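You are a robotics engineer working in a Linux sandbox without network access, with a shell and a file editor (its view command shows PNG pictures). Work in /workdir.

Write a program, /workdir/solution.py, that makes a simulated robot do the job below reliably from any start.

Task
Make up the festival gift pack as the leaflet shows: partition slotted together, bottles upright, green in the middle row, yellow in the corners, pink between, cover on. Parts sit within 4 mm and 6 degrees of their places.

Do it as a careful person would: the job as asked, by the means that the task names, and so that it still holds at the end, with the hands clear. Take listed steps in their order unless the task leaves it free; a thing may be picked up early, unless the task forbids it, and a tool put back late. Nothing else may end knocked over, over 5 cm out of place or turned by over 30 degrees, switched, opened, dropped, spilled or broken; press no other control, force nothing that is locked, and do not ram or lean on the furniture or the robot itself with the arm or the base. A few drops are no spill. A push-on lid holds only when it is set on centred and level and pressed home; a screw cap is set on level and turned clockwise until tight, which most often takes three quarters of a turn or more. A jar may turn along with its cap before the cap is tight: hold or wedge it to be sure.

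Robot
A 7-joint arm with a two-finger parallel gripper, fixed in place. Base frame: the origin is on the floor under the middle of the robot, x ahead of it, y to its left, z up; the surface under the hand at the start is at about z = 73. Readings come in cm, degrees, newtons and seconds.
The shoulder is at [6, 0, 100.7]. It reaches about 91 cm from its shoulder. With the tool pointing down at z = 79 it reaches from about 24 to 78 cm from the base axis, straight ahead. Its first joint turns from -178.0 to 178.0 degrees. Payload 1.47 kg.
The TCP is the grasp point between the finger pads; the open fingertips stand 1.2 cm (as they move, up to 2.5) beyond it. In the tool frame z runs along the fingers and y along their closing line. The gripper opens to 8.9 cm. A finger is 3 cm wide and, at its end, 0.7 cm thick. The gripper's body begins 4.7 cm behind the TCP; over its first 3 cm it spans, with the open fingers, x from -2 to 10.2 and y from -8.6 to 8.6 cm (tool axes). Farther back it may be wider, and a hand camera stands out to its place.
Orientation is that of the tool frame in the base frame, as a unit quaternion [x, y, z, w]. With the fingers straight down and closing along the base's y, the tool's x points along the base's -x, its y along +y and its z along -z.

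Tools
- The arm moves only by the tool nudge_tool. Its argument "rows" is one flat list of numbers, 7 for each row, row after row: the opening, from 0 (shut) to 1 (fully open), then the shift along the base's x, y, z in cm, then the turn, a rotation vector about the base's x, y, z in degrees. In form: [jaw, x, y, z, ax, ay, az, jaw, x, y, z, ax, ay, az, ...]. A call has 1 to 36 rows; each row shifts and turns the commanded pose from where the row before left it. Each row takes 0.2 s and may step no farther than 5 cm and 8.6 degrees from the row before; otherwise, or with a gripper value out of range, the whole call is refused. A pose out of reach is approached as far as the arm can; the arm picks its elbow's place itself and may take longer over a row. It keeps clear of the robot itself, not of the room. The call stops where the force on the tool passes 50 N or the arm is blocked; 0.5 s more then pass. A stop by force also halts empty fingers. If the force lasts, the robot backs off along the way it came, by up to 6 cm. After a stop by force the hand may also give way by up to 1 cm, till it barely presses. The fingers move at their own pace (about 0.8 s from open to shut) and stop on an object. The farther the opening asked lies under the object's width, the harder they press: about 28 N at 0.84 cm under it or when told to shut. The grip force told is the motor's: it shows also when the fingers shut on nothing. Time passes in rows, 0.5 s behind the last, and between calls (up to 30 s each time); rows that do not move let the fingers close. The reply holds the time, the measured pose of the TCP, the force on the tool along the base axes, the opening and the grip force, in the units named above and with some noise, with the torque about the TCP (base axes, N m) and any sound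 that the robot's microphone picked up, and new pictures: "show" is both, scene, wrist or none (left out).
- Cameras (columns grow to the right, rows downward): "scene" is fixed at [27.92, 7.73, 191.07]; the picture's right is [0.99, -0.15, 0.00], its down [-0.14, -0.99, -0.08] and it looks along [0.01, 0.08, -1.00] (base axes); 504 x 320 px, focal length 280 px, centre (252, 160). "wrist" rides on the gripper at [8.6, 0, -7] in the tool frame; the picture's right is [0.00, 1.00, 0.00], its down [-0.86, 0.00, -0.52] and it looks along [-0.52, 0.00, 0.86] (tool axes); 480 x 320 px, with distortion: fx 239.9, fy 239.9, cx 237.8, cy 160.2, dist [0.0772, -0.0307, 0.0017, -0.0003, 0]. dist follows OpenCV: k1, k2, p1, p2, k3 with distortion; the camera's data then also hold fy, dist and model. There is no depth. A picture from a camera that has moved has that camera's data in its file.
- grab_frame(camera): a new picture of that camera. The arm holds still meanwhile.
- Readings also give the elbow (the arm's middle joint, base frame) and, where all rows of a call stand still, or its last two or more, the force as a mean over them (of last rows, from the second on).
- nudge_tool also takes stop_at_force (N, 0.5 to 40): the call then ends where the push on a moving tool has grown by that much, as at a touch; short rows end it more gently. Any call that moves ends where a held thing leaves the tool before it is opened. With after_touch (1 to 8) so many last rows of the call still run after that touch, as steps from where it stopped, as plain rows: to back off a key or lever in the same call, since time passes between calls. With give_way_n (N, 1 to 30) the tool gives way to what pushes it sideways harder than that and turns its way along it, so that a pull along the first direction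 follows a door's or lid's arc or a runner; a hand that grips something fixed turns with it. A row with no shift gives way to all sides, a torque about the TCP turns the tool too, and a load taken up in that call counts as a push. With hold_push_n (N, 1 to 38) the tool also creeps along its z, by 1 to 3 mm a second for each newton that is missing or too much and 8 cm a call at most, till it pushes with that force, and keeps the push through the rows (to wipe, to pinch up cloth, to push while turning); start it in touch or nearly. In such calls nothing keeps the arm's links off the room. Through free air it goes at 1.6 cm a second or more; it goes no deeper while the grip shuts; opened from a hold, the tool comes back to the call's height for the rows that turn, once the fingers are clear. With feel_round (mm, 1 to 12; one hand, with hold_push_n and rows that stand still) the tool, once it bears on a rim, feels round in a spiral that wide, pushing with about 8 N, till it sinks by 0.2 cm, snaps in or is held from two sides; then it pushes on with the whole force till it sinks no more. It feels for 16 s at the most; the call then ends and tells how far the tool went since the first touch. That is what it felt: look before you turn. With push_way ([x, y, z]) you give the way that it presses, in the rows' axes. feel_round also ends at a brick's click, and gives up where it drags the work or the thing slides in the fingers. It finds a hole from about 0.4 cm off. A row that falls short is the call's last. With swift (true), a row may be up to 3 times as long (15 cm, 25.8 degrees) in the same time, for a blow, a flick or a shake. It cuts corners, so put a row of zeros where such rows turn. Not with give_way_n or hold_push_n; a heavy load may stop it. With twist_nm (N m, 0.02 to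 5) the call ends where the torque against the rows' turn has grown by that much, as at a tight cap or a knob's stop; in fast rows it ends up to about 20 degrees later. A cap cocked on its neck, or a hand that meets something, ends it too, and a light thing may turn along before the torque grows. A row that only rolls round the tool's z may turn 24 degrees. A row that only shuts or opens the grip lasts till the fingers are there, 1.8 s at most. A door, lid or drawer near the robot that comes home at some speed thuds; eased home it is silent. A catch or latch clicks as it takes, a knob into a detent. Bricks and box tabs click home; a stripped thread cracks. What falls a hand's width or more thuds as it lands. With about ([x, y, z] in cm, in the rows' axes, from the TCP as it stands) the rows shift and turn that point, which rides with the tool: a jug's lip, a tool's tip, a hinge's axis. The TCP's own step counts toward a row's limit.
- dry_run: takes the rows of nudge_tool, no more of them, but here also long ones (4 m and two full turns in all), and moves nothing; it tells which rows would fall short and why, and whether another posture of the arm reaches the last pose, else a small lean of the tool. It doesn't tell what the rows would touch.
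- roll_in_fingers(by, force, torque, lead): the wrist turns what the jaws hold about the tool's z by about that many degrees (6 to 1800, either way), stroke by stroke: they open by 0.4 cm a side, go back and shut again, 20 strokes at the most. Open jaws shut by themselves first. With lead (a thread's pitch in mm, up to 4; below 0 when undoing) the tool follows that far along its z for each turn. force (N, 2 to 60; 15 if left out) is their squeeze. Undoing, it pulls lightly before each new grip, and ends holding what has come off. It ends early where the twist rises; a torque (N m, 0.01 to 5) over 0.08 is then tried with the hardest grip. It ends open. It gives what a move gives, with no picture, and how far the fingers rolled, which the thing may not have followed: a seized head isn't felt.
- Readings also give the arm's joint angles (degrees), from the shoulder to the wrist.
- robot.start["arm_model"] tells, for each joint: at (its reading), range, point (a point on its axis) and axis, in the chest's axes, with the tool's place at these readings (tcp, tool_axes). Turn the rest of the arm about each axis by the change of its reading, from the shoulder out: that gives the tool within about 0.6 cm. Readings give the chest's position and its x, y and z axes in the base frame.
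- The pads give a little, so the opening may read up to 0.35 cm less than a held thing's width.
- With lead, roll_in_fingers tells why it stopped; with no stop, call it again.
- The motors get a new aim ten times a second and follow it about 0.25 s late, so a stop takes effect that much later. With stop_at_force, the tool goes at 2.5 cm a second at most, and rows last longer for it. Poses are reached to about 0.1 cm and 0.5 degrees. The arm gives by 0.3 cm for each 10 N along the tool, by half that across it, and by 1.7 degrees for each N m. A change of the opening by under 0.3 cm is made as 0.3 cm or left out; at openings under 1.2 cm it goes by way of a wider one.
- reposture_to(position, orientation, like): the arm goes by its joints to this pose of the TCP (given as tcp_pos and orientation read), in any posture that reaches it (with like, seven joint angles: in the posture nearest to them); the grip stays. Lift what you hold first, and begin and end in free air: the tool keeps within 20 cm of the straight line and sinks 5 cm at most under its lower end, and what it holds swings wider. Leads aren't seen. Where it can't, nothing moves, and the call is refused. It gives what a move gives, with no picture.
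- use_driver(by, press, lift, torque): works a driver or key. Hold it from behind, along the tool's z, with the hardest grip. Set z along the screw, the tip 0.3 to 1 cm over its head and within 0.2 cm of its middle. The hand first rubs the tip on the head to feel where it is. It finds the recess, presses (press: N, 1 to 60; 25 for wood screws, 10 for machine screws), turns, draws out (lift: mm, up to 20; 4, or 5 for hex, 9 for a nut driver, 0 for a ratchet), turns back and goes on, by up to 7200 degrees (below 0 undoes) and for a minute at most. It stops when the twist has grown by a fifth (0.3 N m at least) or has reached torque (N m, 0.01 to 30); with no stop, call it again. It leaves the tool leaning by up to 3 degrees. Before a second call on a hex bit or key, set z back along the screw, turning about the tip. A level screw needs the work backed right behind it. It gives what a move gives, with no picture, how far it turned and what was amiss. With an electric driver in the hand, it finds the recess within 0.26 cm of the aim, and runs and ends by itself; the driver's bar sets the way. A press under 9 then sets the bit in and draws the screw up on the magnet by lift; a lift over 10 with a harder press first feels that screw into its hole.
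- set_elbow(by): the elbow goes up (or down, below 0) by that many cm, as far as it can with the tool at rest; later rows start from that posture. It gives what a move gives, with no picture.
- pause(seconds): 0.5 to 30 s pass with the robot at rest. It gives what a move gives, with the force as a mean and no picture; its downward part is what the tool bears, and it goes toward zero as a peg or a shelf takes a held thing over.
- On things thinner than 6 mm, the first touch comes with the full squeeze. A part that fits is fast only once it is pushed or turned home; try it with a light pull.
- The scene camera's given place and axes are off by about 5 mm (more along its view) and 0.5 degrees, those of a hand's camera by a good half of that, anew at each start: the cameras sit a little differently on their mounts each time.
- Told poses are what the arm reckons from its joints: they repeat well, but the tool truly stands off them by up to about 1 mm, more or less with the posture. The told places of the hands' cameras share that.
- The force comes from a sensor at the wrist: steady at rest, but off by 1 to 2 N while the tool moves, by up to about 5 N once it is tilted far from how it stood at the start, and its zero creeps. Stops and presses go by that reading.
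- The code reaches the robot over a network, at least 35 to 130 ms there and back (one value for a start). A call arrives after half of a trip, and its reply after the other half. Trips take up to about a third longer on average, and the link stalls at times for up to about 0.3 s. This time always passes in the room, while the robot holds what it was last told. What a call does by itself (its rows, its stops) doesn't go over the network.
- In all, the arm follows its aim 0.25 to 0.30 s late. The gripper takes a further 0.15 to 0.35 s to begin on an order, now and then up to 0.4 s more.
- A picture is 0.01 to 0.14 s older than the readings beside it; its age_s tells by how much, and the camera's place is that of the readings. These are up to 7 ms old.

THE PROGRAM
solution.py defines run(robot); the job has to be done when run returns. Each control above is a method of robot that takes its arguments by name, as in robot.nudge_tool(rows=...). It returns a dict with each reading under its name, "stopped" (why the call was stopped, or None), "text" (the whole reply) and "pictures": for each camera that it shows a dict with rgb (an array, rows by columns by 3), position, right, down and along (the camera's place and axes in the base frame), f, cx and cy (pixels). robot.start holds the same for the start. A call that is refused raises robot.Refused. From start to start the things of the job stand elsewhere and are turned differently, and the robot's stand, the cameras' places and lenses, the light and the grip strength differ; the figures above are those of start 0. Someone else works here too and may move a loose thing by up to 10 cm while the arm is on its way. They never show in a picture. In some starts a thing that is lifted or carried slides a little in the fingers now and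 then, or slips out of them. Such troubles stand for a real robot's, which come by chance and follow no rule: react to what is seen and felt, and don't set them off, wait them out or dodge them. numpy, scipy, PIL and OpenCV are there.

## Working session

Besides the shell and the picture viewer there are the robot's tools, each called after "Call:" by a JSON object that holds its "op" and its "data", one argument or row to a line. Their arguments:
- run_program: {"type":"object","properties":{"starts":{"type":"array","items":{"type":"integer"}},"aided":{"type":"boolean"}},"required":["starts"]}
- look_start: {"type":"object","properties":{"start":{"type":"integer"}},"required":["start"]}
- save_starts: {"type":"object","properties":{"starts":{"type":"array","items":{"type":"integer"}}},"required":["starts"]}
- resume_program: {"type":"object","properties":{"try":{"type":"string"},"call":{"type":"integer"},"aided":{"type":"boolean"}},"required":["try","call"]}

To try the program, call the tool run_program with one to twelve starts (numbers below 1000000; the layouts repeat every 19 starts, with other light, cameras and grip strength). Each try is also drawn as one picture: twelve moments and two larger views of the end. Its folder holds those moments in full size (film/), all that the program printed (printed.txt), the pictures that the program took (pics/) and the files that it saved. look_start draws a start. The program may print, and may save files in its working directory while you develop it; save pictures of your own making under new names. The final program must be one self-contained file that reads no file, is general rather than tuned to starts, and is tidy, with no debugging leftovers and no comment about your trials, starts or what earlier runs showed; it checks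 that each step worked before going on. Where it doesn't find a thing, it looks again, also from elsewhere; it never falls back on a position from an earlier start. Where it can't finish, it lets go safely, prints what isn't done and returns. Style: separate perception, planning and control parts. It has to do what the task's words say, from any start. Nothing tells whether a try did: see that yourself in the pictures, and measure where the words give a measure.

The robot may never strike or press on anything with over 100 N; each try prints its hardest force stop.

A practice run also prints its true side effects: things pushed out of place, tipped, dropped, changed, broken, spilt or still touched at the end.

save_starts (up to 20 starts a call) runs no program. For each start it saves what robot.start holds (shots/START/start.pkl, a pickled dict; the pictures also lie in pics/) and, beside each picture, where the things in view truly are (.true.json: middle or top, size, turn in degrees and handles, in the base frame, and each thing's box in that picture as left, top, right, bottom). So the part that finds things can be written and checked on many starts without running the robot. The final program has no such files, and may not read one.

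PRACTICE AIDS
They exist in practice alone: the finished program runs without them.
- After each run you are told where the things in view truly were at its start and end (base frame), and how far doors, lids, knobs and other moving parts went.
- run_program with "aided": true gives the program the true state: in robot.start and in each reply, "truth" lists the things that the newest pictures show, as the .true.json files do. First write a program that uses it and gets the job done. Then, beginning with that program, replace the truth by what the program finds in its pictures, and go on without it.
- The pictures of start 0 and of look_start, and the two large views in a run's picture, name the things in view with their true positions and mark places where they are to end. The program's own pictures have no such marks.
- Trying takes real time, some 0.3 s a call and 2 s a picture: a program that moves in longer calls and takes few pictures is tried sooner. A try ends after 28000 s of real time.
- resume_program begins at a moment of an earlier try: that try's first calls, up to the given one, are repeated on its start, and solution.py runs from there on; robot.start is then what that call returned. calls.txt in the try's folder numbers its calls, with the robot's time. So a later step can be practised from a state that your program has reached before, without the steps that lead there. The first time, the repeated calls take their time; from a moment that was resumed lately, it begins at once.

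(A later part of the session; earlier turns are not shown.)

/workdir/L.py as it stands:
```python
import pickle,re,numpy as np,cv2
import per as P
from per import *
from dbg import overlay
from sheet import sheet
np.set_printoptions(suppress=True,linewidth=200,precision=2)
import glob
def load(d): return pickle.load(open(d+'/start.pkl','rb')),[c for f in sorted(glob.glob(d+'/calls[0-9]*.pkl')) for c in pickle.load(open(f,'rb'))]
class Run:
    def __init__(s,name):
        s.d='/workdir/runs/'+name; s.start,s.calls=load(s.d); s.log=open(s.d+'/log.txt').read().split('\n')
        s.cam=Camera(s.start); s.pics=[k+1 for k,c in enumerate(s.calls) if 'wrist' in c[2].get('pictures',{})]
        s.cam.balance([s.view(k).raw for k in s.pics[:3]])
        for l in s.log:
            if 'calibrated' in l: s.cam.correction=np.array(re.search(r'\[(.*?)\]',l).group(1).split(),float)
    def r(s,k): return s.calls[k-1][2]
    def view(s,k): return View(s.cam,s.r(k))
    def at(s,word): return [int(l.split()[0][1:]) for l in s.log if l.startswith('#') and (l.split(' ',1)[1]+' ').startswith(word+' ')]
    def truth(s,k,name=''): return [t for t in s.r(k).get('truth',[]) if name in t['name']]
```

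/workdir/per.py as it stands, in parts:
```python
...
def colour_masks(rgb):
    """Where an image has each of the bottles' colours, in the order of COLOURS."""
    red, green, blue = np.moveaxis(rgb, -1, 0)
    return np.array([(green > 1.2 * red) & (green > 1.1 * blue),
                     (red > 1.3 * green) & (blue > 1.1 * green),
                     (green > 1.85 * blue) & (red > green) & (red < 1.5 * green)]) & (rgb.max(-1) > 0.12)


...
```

```bash
cd /workdir; tail -n 32 runs/040_start52/log.txt | cut -c1-330; echo ------; tail -n 22 runs/040_start53/log.txt | cut -c1-400; grep -n 'bottles' runs/040_start53/log.txt | cut -c1-700
```

```text
#294 home True [0.01 0.03 0.26]
#299 base [[39.37 47.59 79.14] yaw -27.2 tilt 0.0 sup 0.81 n 290 sd [0.01 0.01 0.   0.   0.   0.06]]
#299 cells 6 8 ((0 [-0.06  0.06  0.13]) (2 [0.01 0.02 0.11]) (4 [-0.02 -0.03  0.04]) (5 [ 0.03 -0.16  0.06]) (6 [-0.05  0.01  0.12]) (8 [ 0.03 -0.02  0.04]))
#302 cap 6 [[55.41 19.53 86.39] yaw -0.0 tilt 0.0 sup 0.66 n 93 sd [0.01 0.01 0.03 0.   0.   0.  ]]
#304 gripped 2.88 [0.14 0.02 0.91]
#306 base [[39.42 47.67 79.14] yaw -27.1 tilt 0.0 sup 0.87 n 119 sd [0.02 0.01 0.   0.   0.   0.09]]
#309 down [0.1  0.03 0.05]
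#310 home True [0.06 0.02 0.05]
#315 base [[39.46 47.62 79.14] yaw -27.5 tilt 0.0 sup 0.74 n 228 sd [0.01 0.01 0.   0.   0.   0.08]]
#315 cells 5 9 ((1 [0.   0.06 0.07]) (3 [-0.11 -0.01  0.1 ]) (7 [0.01 0.08 0.05]) (5 [-0.05 -0.14 -0.04]) (9 [-0.06  0.02  0.05]))
#318 cap 12 [[66.42 29.98 86.35] yaw -0.0 tilt 0.0 sup 0.62 n 81 sd [0.01 0.01 0.03 0.   0.   0.  ]]
#320 gripped 2.84 [ 0.32 -0.05  0.87]
   #321 t=808.6 [65.97, 29.8, 97.19] gap 0.0 stop=stopped in row 8: the held thing left the tool; the commande []
#321 MISHAP the part slipped out of the fingers
#325 base [[39.39 47.58 79.14] yaw -27.2 tilt 0.0 sup 0.86 n 241 sd [0.01 0.01 0.   0.   0.   0.06]]
#325 cells 3 10 ((0 [-0.03  0.02  0.03]) (6 [-0.02 -0.04  0.01]) (7 [0.03 0.05 0.01]))
#328 base [[39.4  47.56 79.14] yaw -27.3 tilt 0.0 sup 0.90 n 264 sd [0.01 0.01 0.   0.   0.   0.07]]
#328 cells 6 10 ((3 [-0.03 -0.05 -0.07]) (0 [-0.03  0.04 -0.03]) (1 [ 0.02  0.05 -0.02]) (2 [ 0.    0.02 -0.08]) (6 [-0.02 -0.04 -0.03]) (7 [-0.01  0.05  0.05]))
#332 bottles ((yellow [49.75 14.32 86.47]))
#333 bottles ((yellow [49.75 14.32 86.47]))
#334 bottles ((yellow [49.75 14.32 86.47]))
#335 bottles ((yellow [49.75 14.32 86.47]))
#336 bottles ((yellow [49.75 14.32 86.47]))
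#339 cap 0 [[49.85 14.3  86.31] yaw -0.0 tilt 0.0 sup 0.72 n 100 sd [0.01 0.01 0.02 0.   0.   0.  ]]
#341 gripped 2.88 [0.03 0.02 0.9 ]
#343 base [[39.36 47.57 79.14] yaw -27.0 tilt 0.0 sup 0.82 n 57 sd [0.01 0.05 0.   0.   0.   0.16]]
#344 base [[39.39 47.64 79.14] yaw -27.2 tilt 0.0 sup 0.80 n 108 sd [0.03 0.01 0.   0.   0.   0.07]]
#347 down [ 0.    0.01 -0.03]
#348 home True [-0.01 -0.01 -0.03]
#353 base [[39.38 47.57 79.14] yaw -27.0 tilt 0.0 sup 0.85 n 232 sd [0.01 0.01 0.   0.   0.   0.08]]
#353 cells 3 10 ((6 [-0.02 -0.    0.02]) (7 [0.04 0.06 0.03]) (10 [ 0.01 -0.    0.06]))
#357 bottles ((pink [41.29 50.   86.73]))
------
#199 down [ 0.04  0.07 -0.07]
#200 home True [ 0.05  0.06 -0.07]
#205 base [[52.31 14.2  79.16] yaw -24.7 tilt 0.0 sup 0.84 n 384 sd [0.01 0.01 0.   0.   0.   0.04]]
#205 cells 5 4 ((0 [ 0.06  0.03 -0.02]) (1 [0.01 0.05 0.01]) (3 [-0.03 -0.03 -0.16]) (2 [-0.07 -0.03 -0.07]) (4 [ 0.04  0.09 -0.09]))
#208 cap 0 [[ 43.29 -29.03  86.24] yaw -0.0 tilt 0.0 sup 0.93 n 112 sd [0.01 0.01 0.02 0.   0.   0.  ]]
#210 gripped 2.89 [-0.06 -0.01  0.9 ]
#212 base [[52.38 14.17 79.16] yaw -24.7 tilt 0.0 sup 0.92 n 177 sd [0.01 0.01 0.   0.   0.   0.07]]
#215 down [ 0.    0.01 -0.11]
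#216 home True [ 0.03  0.02 -0.11]
#221 base [[52.35 14.19 79.16] yaw -24.7 tilt 0.0 sup 0.81 n 332 sd [0.01 0.01 0.   0.   0.   0.05]]
#221 cells 6 5 ((1 [0.02 0.05 0.05]) (3 [-0.09 -0.02  0.  ]) (0 [0.08 0.05 0.03]) (2 [-0.08 -0.03  0.  ]) (4 [ 0.03  0.09 -0.01]) (5 [ 0.04  0.01 -0.03]))
#224 cap 0 [[ 58.45 -29.7   86.24] yaw -0.0 tilt 0.0 sup 0.91 n 110 sd [0.01 0.01 0.02 0.   0.   0.  ]]
#226 gripped 2.89 [-0.05 -0.02  0.88]
#228 base [[52.36 14.2  79.16] yaw -24.7 tilt 0.0 sup 0.83 n 89 sd [0.02 0.01 0.   0.   0.   0.08]]
#231 down [ 0.   -0.03 -0.14]
#232 home True [ 0.01  0.   -0.13]
#237 base [[52.32 14.2  79.16] yaw -24.7 tilt 0.0 sup 0.88 n 316 sd [0.01 0.01 0.   0.   0.   0.05]]
#237 cells 4 6 ((0 [ 0.08  0.04 -0.03]) (2 [-0.07 -0.02 -0.05]) (6 [ 0.01 -0.   -0.07]) (4 [ 0.04  0.09 -0.07]))
#241 bottles ((yellow [ 43.62 -20.96  86.53]) (yellow [ 58.7  -21.69  86.31]) (yellow [ 51.18 -21.32  86.47]))
#242 bottles ((yellow [ 43.62 -20.96  86.53]) (yellow [ 58.7  -21.69  86.31]) (yellow [ 51.18 -21.32  86.47]) (yellow [ 36.05 -20.62  86.48]))
#243 bottles ((yellow [ 43.62 -20.96  86.53]) (yellow [ 58.7  -21.69  86.31]) (yellow [ 51.18 -21.32  86.47]) (yellow [ 36.05 -20.62  86.48]))
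#244 bottles ((yellow [ 43.62 -20.96  86.53]) (yellow [ 58.7  -21.69  86.31]) (yellow [ 51.18 -21.32  86.47]) (yellow [ 36.05 -20.62  86.48]) (green [ 80.86 -37.19  85.93]))
49:#121 bottles ((green [ 51.51 -13.39  86.36]) (green [ 59.13 -13.75  86.27]) (green [ 36.33 -12.66  86.33]) (green [ 43.96 -13.    86.44]) (pink [ 50.82 -29.01  86.8 ]) (pink [ 58.35 -29.53  86.56]) (pink [ 43.28 -28.85  86.57]) (yellow [ 43.66 -20.93  86.63]) (yellow [ 51.18 -21.25  86.59]) (yellow [ 58.7  -21.63  86.45]))
50:#122 bottles ((green [ 51.51 -13.39  86.36]) (green [ 59.13 -13.75  86.27]) (green [ 36.33 -12.66  86.33]) (green [ 43.96 -13.    86.44]) (pink [ 50.82 -29.01  86.8 ]) (pink [ 58.35 -29.53  86.56]) (pink [ 43.28 -28.85  86.57]) (yellow [ 43.66 -20.93  86.63]) (yellow [ 51.18 -21.25  86.59]) (yellow [ 58.7  -21.63  86.45]) (yellow [ 36.04 -20.61  86.42]))
51:#123 bottles ((green [ 51.51 -13.39  86.36]) (green [ 59.13 -13.75  86.27]) (green [ 36.33 -12.66  86.33]) (green [ 43.96 -13.    86.44]) (pink [ 50.82 -29.01  86.8 ]) (pink [ 58.35 -29.53  86.56]) (pink [ 43.28 -28.85  86.57]) (yellow [ 43.66 -20.93  86.63]) (yellow [ 51.18 -21.25  86.59]) (yellow [ 58.7  -21.63  86.45]) (yellow [ 36.04 -20.61  86.42]))
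52:#124 bottles ((green [ 51.51 -13.39  86.36]) (green [ 59.13 -13.75  86.27]) (green [ 36.33 -12.66  86.33]) (green [ 43.96 -13.    86.44]) (pink [ 50.82 -29.01  86.8 ]) (pink [ 58.35 -29.53  86.56]) (pink [ 43.28 -28.85  86.57]) (yellow [ 43.66 -20.93  86.63]) (yellow [ 51.18 -21.25  86.59]) (yellow [ 58.7  -21.63  86.45]) (yellow [ 36.04 -20.61  86.42]))
53:#125 bottles ((green [ 51.51 -13.39  86.36]) (green [ 59.13 -13.75  86.27]) (green [ 36.33 -12.66  86.33]) (green [ 43.96 -13.    86.44]) (pink [ 50.82 -29.01  86.8 ]) (pink [ 58.35 -29.53  86.56]) (pink [ 43.28 -28.85  86.57]) (yellow [ 43.66 -20.93  86.63]) (yellow [ 51.18 -21.25  86.59]) (yellow [ 58.7  -21.63  86.45]) (yellow [ 36.04 -20.61  86.42]))
103:#241 bottles ((yellow [ 43.62 -20.96  86.53]) (yellow [ 58.7  -21.69  86.31]) (yellow [ 51.18 -21.32  86.47]))
104:#242 bottles ((yellow [ 43.62 -20.96  86.53]) (yellow [ 58.7  -21.69  86.31]) (yellow [ 51.18 -21.32  86.47]) (yellow [ 36.05 -20.62  86.48]))
105:#243 bottles ((yellow [ 43.62 -20.96  86.53]) (yellow [ 58.7  -21.69  86.31]) (yellow [ 51.18 -21.32  86.47]) (yellow [ 36.05 -20.62  86.48]))
106:#244 bottles ((yellow [ 43.62 -20.96  86.53]) (yellow [ 58.7  -21.69  86.31]) (yellow [ 51.18 -21.32  86.47]) (yellow [ 36.05 -20.62  86.48]) (green [ 80.86 -37.19  85.93]))
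```

View /workdir/runs/040_start53/film.png

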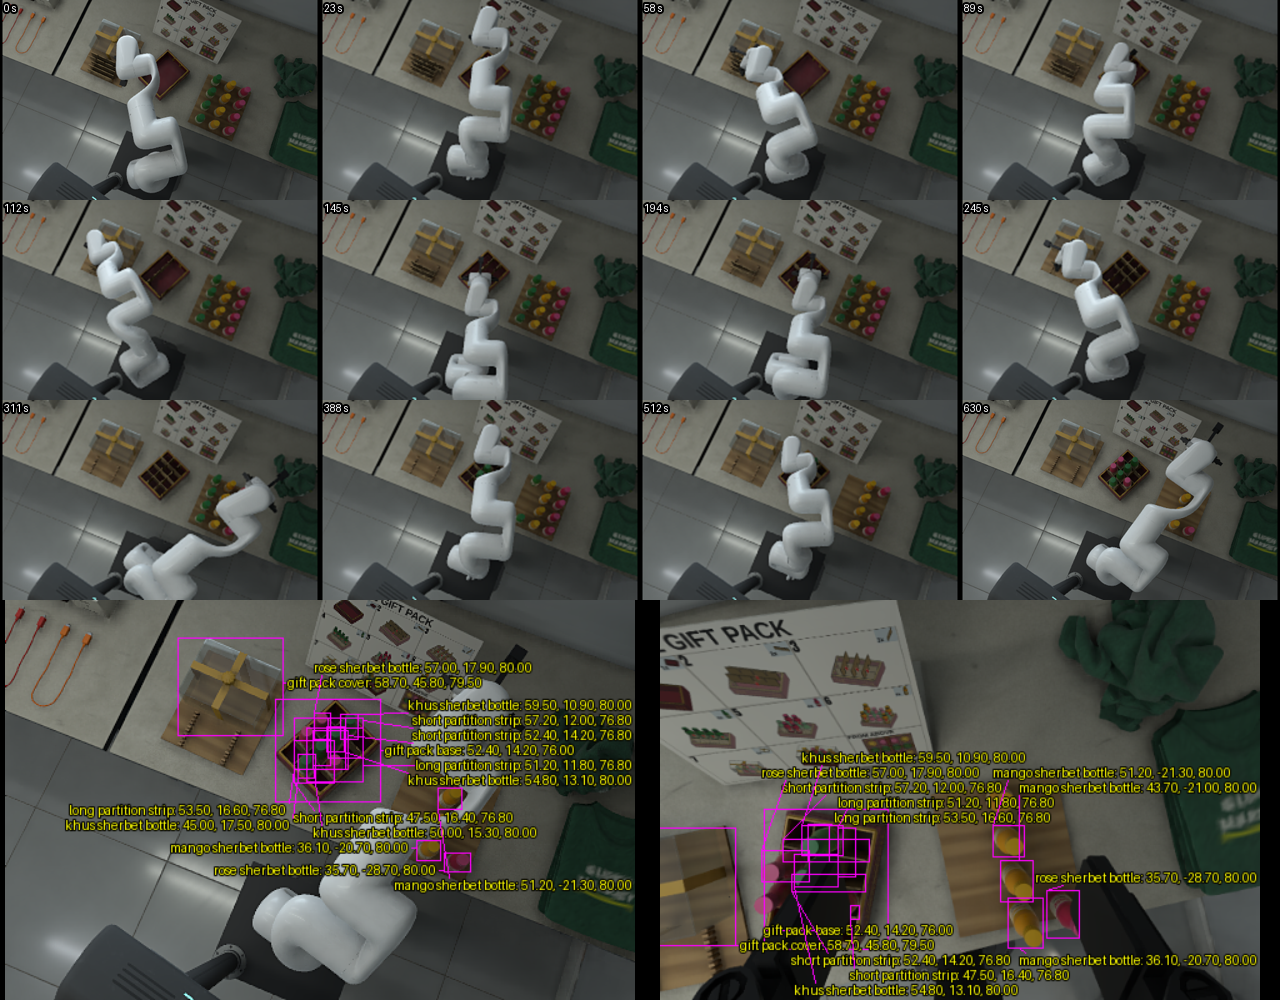

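```bash
cd /workdir; cat show.py; python show.py 040_start53 119,120,121,122,123,124,239,240,241,242,243,244 3 1; cp v/a.png v/b.png; python show.py 040_start52 330,331,332,333,334,335,336,355,356,357 3 1
```

```text
import sys
from L import *
R=Run(sys.argv[1]); ks=[]
for a in sys.argv[2].split(','):
    if '-' in a: x,y=map(int,a.split('-')); ks+=[k for k in R.pics if x<=k<=y]
    else: ks.append(int(a))
ims=[]
for k in ks:
    im=np.ascontiguousarray(np.clip(R.view(k).rgb*320,0,255).astype(np.uint8)); cv2.putText(im,str(k),(4,20),0,.7,(255,0,0),2); ims.append(im)
sheet(ims,'v/a.png',int(sys.argv[3]) if len(sys.argv)>3 else 4,float(sys.argv[4]) if len(sys.argv)>4 else .8)
```

View /workdir/v/b.png

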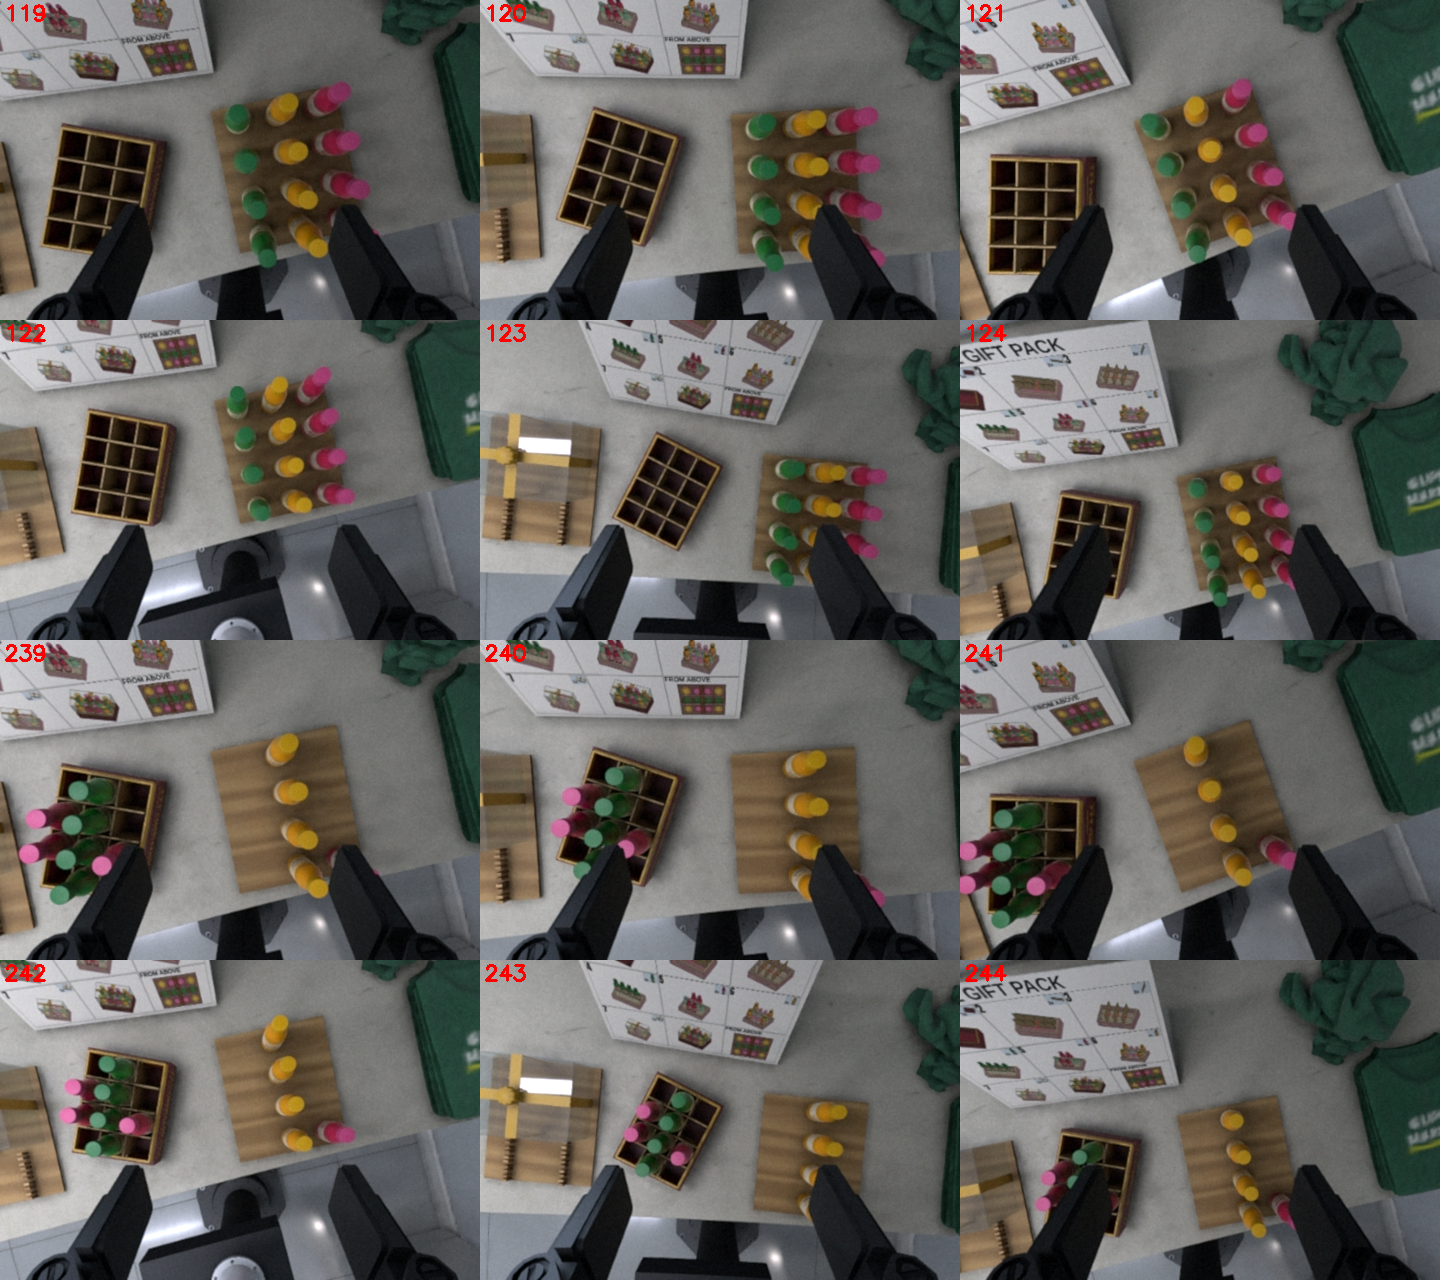

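View /workdir/v/a.png

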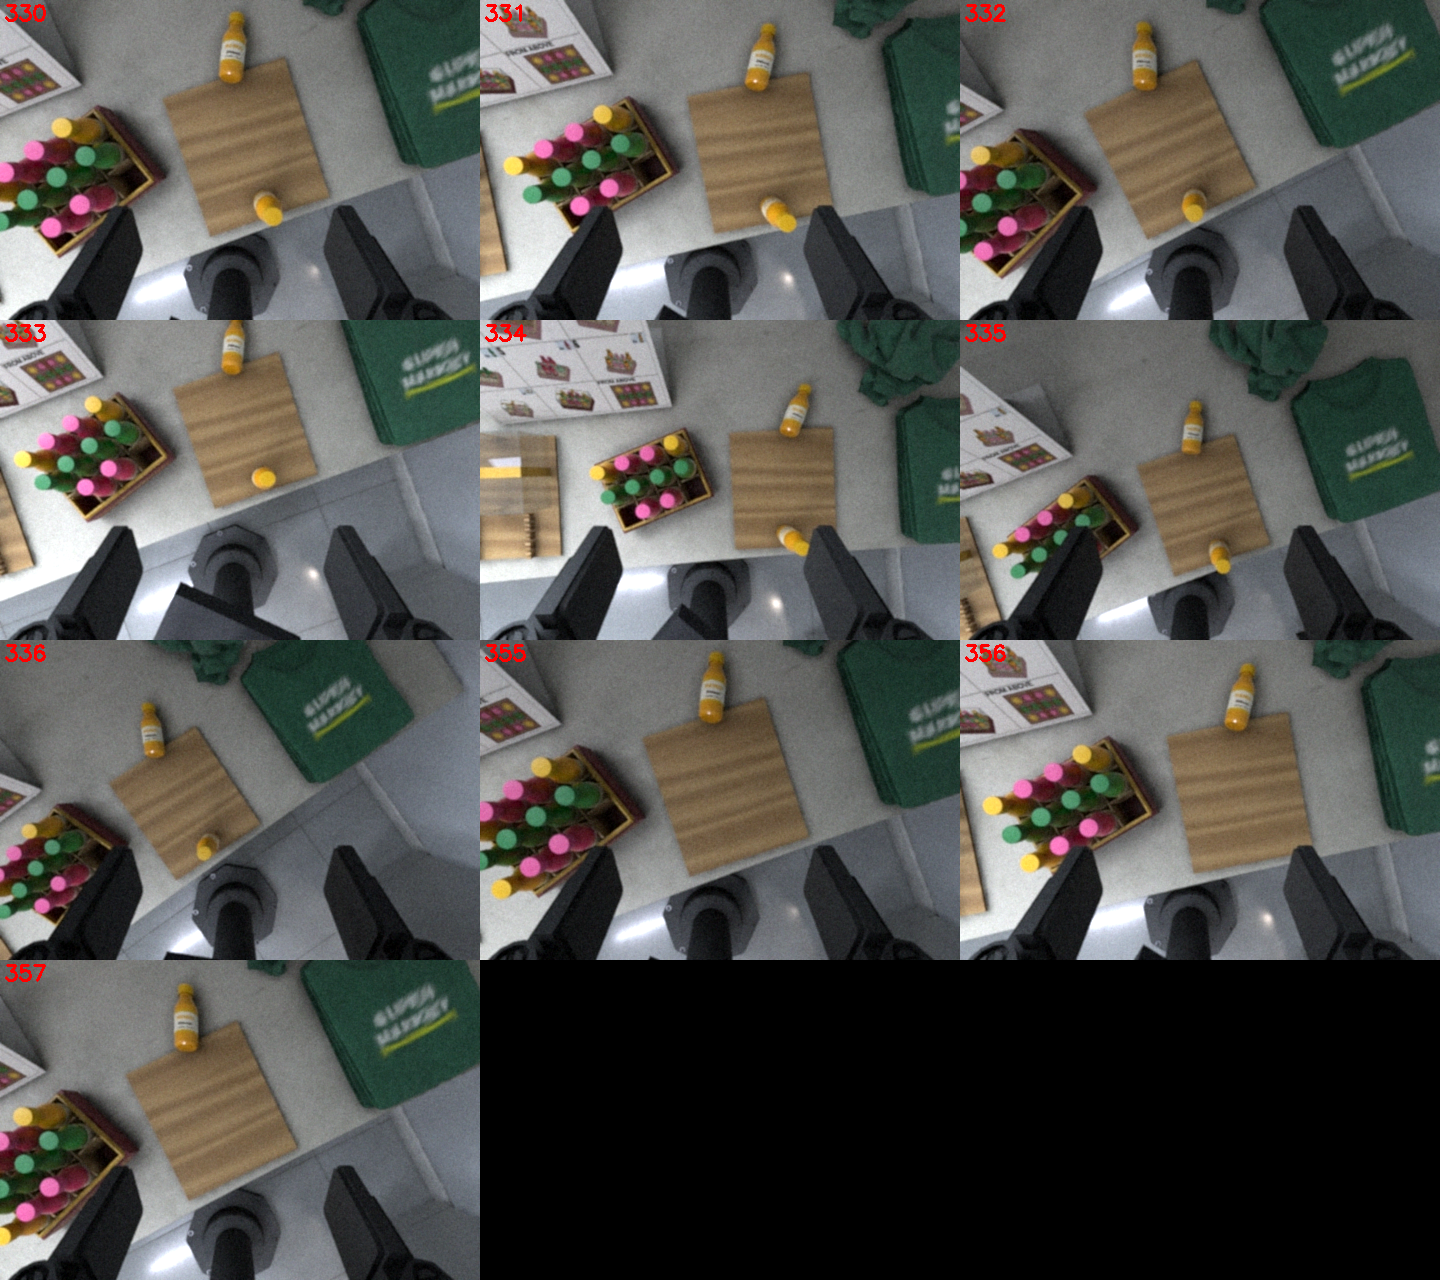

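```bash
cd /workdir; for k in 0 1 2 3 4 5 6 7 8 9 10 11; do echo "$k: $(grep -E 'TRUTH|DROPPED' runs/039_start$k/log.txt | cut -c1-260 | tr '\n' ' ')"; done
cat > t70.py <<'E'
from L import *
R=Run('040_start52')
ims=[]
for k,(x,y) in ((330,(233,50)),(357,(186,60)),(355,(233,50))):
    im=np.clip(R.view(k).rgb*320,0,255).astype(np.uint8)[y-48:y+48,x-40:x+40]
    m=colour_masks(cv2.GaussianBlur(R.view(k).rgb,(0,0),0.7))[2][y-48:y+48,x-40:x+40]
    ims+=[cv2.resize(im,None,fx=3,fy=3,interpolation=cv2.INTER_CUBIC),cv2.resize(np.dstack([m*255]*3).astype(np.uint8),None,fx=3,fy=3,interpolation=cv2.INTER_NEAREST)]
cv2.imwrite('v/a.png',np.hstack(ims)[...,::-1])
print([t for t in R.truth(357,'mango')])
E
python t70.py; cat dbg.py sheet.py
```

```text
0: #129 DROPPED 12 (30.45 31.70 101.35) #147 TRUTH () 
1: #228 DROPPED 12 (52.69 8.64 101.40) #246 TRUTH () 
2: #149 DROPPED 10 (45.91 -3.86 101.38) #167 TRUTH () 
3: #399 DROPPED 11 (36.30 45.71 101.45) #417 TRUTH ((mango (41.00 35.70 75.20) 113.00 90)) 
4: #323 DROPPED 11 (37.28 26.82 101.52) #341 TRUTH ((mango (49.50 27.40 75.20) 106.00 90)) 
5: #161 DROPPED 2 (52.94 40.73 101.29) #179 TRUTH ((khus  (55.00 41.50 79.80) 6.00 28)) 
6: #193 DROPPED 0 (62.77 14.70 101.42) #211 TRUTH () 
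7: #148 DROPPED 6 (46.10 31.74 101.37) #166 TRUTH ((khus  (51.30 27.70 77.90) 66.00 59)) 
8: #209 DROPPED 5 (55.45 -10.27 101.51) #227 TRUTH ((rose  (53.70 -9.60 76.00) 7.00 90) (mango (62.50 -8.40 76.00) -51.00 90)) 
9: #319 DROPPED 6 (39.63 35.82 101.48) #337 TRUTH ((mango (39.50 33.90 79.70) 81.00 27)) 
10: #288 DROPPED 8 (41.75 36.88 101.54) #306 TRUTH ((mango (52.50 36.10 75.20) 128.00 90)) 
11: #177 DROPPED 7 (47.43 29.59 101.57) #195 TRUTH ((khus  (55.60 18.80 75.20) 136.00 90)) 
[{'name': 'mango sherbet bottle', 'centre': [29.9, 46.5, 80.0], 'size': [4.5, 4.5, 12.4], 'yaw': 116.0, 'tilt': 0, 'foot_top_z': [73.8, 86.2]}, {'name': 'mango sherbet bottle', 'centre': [48.9, 48.7, 80.0], 'size': [4.5, 4.5, 12.4], 'yaw': 79.0, 'tilt': 0, 'foot_top_z': [73.8, 86.2]}, {'name': 'mango sherbet bottle', 'centre': [34.7, 55.9, 80.0], 'size': [4.5, 4.5, 12.4], 'yaw': 73.0, 'tilt': 0, 'foot_top_z': [73.8, 86.2]}]
import cv2,numpy as np
def overlay(P,view,shape,pose,reach=.15,zoom=4,size=None,gain=300):
    t=P.trace(view,shape,pose,reach); e=shape.edges(P.transform(P.inverse(pose),view.eye[:3,3]))
    uv=view.project(P.transform(pose,e.points)); im=np.clip(view.rgb*gain*(0.75+.25*view.clear_pixels()[...,None]),0,255).astype(np.uint8)
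    im=cv2.resize(im,None,fx=zoom,fy=zoom,interpolation=cv2.INTER_CUBIC)
    for u in (uv+.5)*zoom: cv2.circle(im,(int(u[0]),int(u[1])),1,(0,0,255),-1)
    er=t.errors(pose) if len(t.pixels) else []
    for u,r in zip((t.pixels+.5)*zoom,er): cv2.circle(im,(int(u[0]),int(u[1])),1,(0,255,255) if abs(r)<.9 else (255,0,0),-1)
    if size:
        c=((view.project(pose[:3,3])+.5)*zoom).astype(int); im=np.pad(im,((size,size),(size,size),(0,0)))[c[1]+size//2:c[1]+size//2+size,c[0]+size//2:c[0]+size//2+size]
    return im
import pickle,sys,cv2,numpy as np
def sheet(ims,out,cols=3,s=1.0):
    ims=[cv2.resize(i,None,fx=s,fy=s,interpolation=cv2.INTER_AREA if s<1 else cv2.INTER_CUBIC) for i in ims]
    h=max(i.shape[0] for i in ims); w=max(i.shape[1] for i in ims); rows=(len(ims)+cols-1)//cols
    M=np.zeros((rows*h,cols*w,3),np.uint8)
    for k,i in enumerate(ims): M[k//cols*h:k//cols*h+i.shape[0],k%cols*w:k%cols*w+i.shape[1]]=np.clip(i,0,255)[...,::-1] if i.ndim==3 else np.clip(i,0,255)[...,None]
    cv2.imwrite(out,M)
if __name__=='__main__':
    S=pickle.load(open(sys.argv[1],'rb'))
    sheet([r['pictures']['wrist']['rgb'] for n,r in S],sys.argv[2])
```

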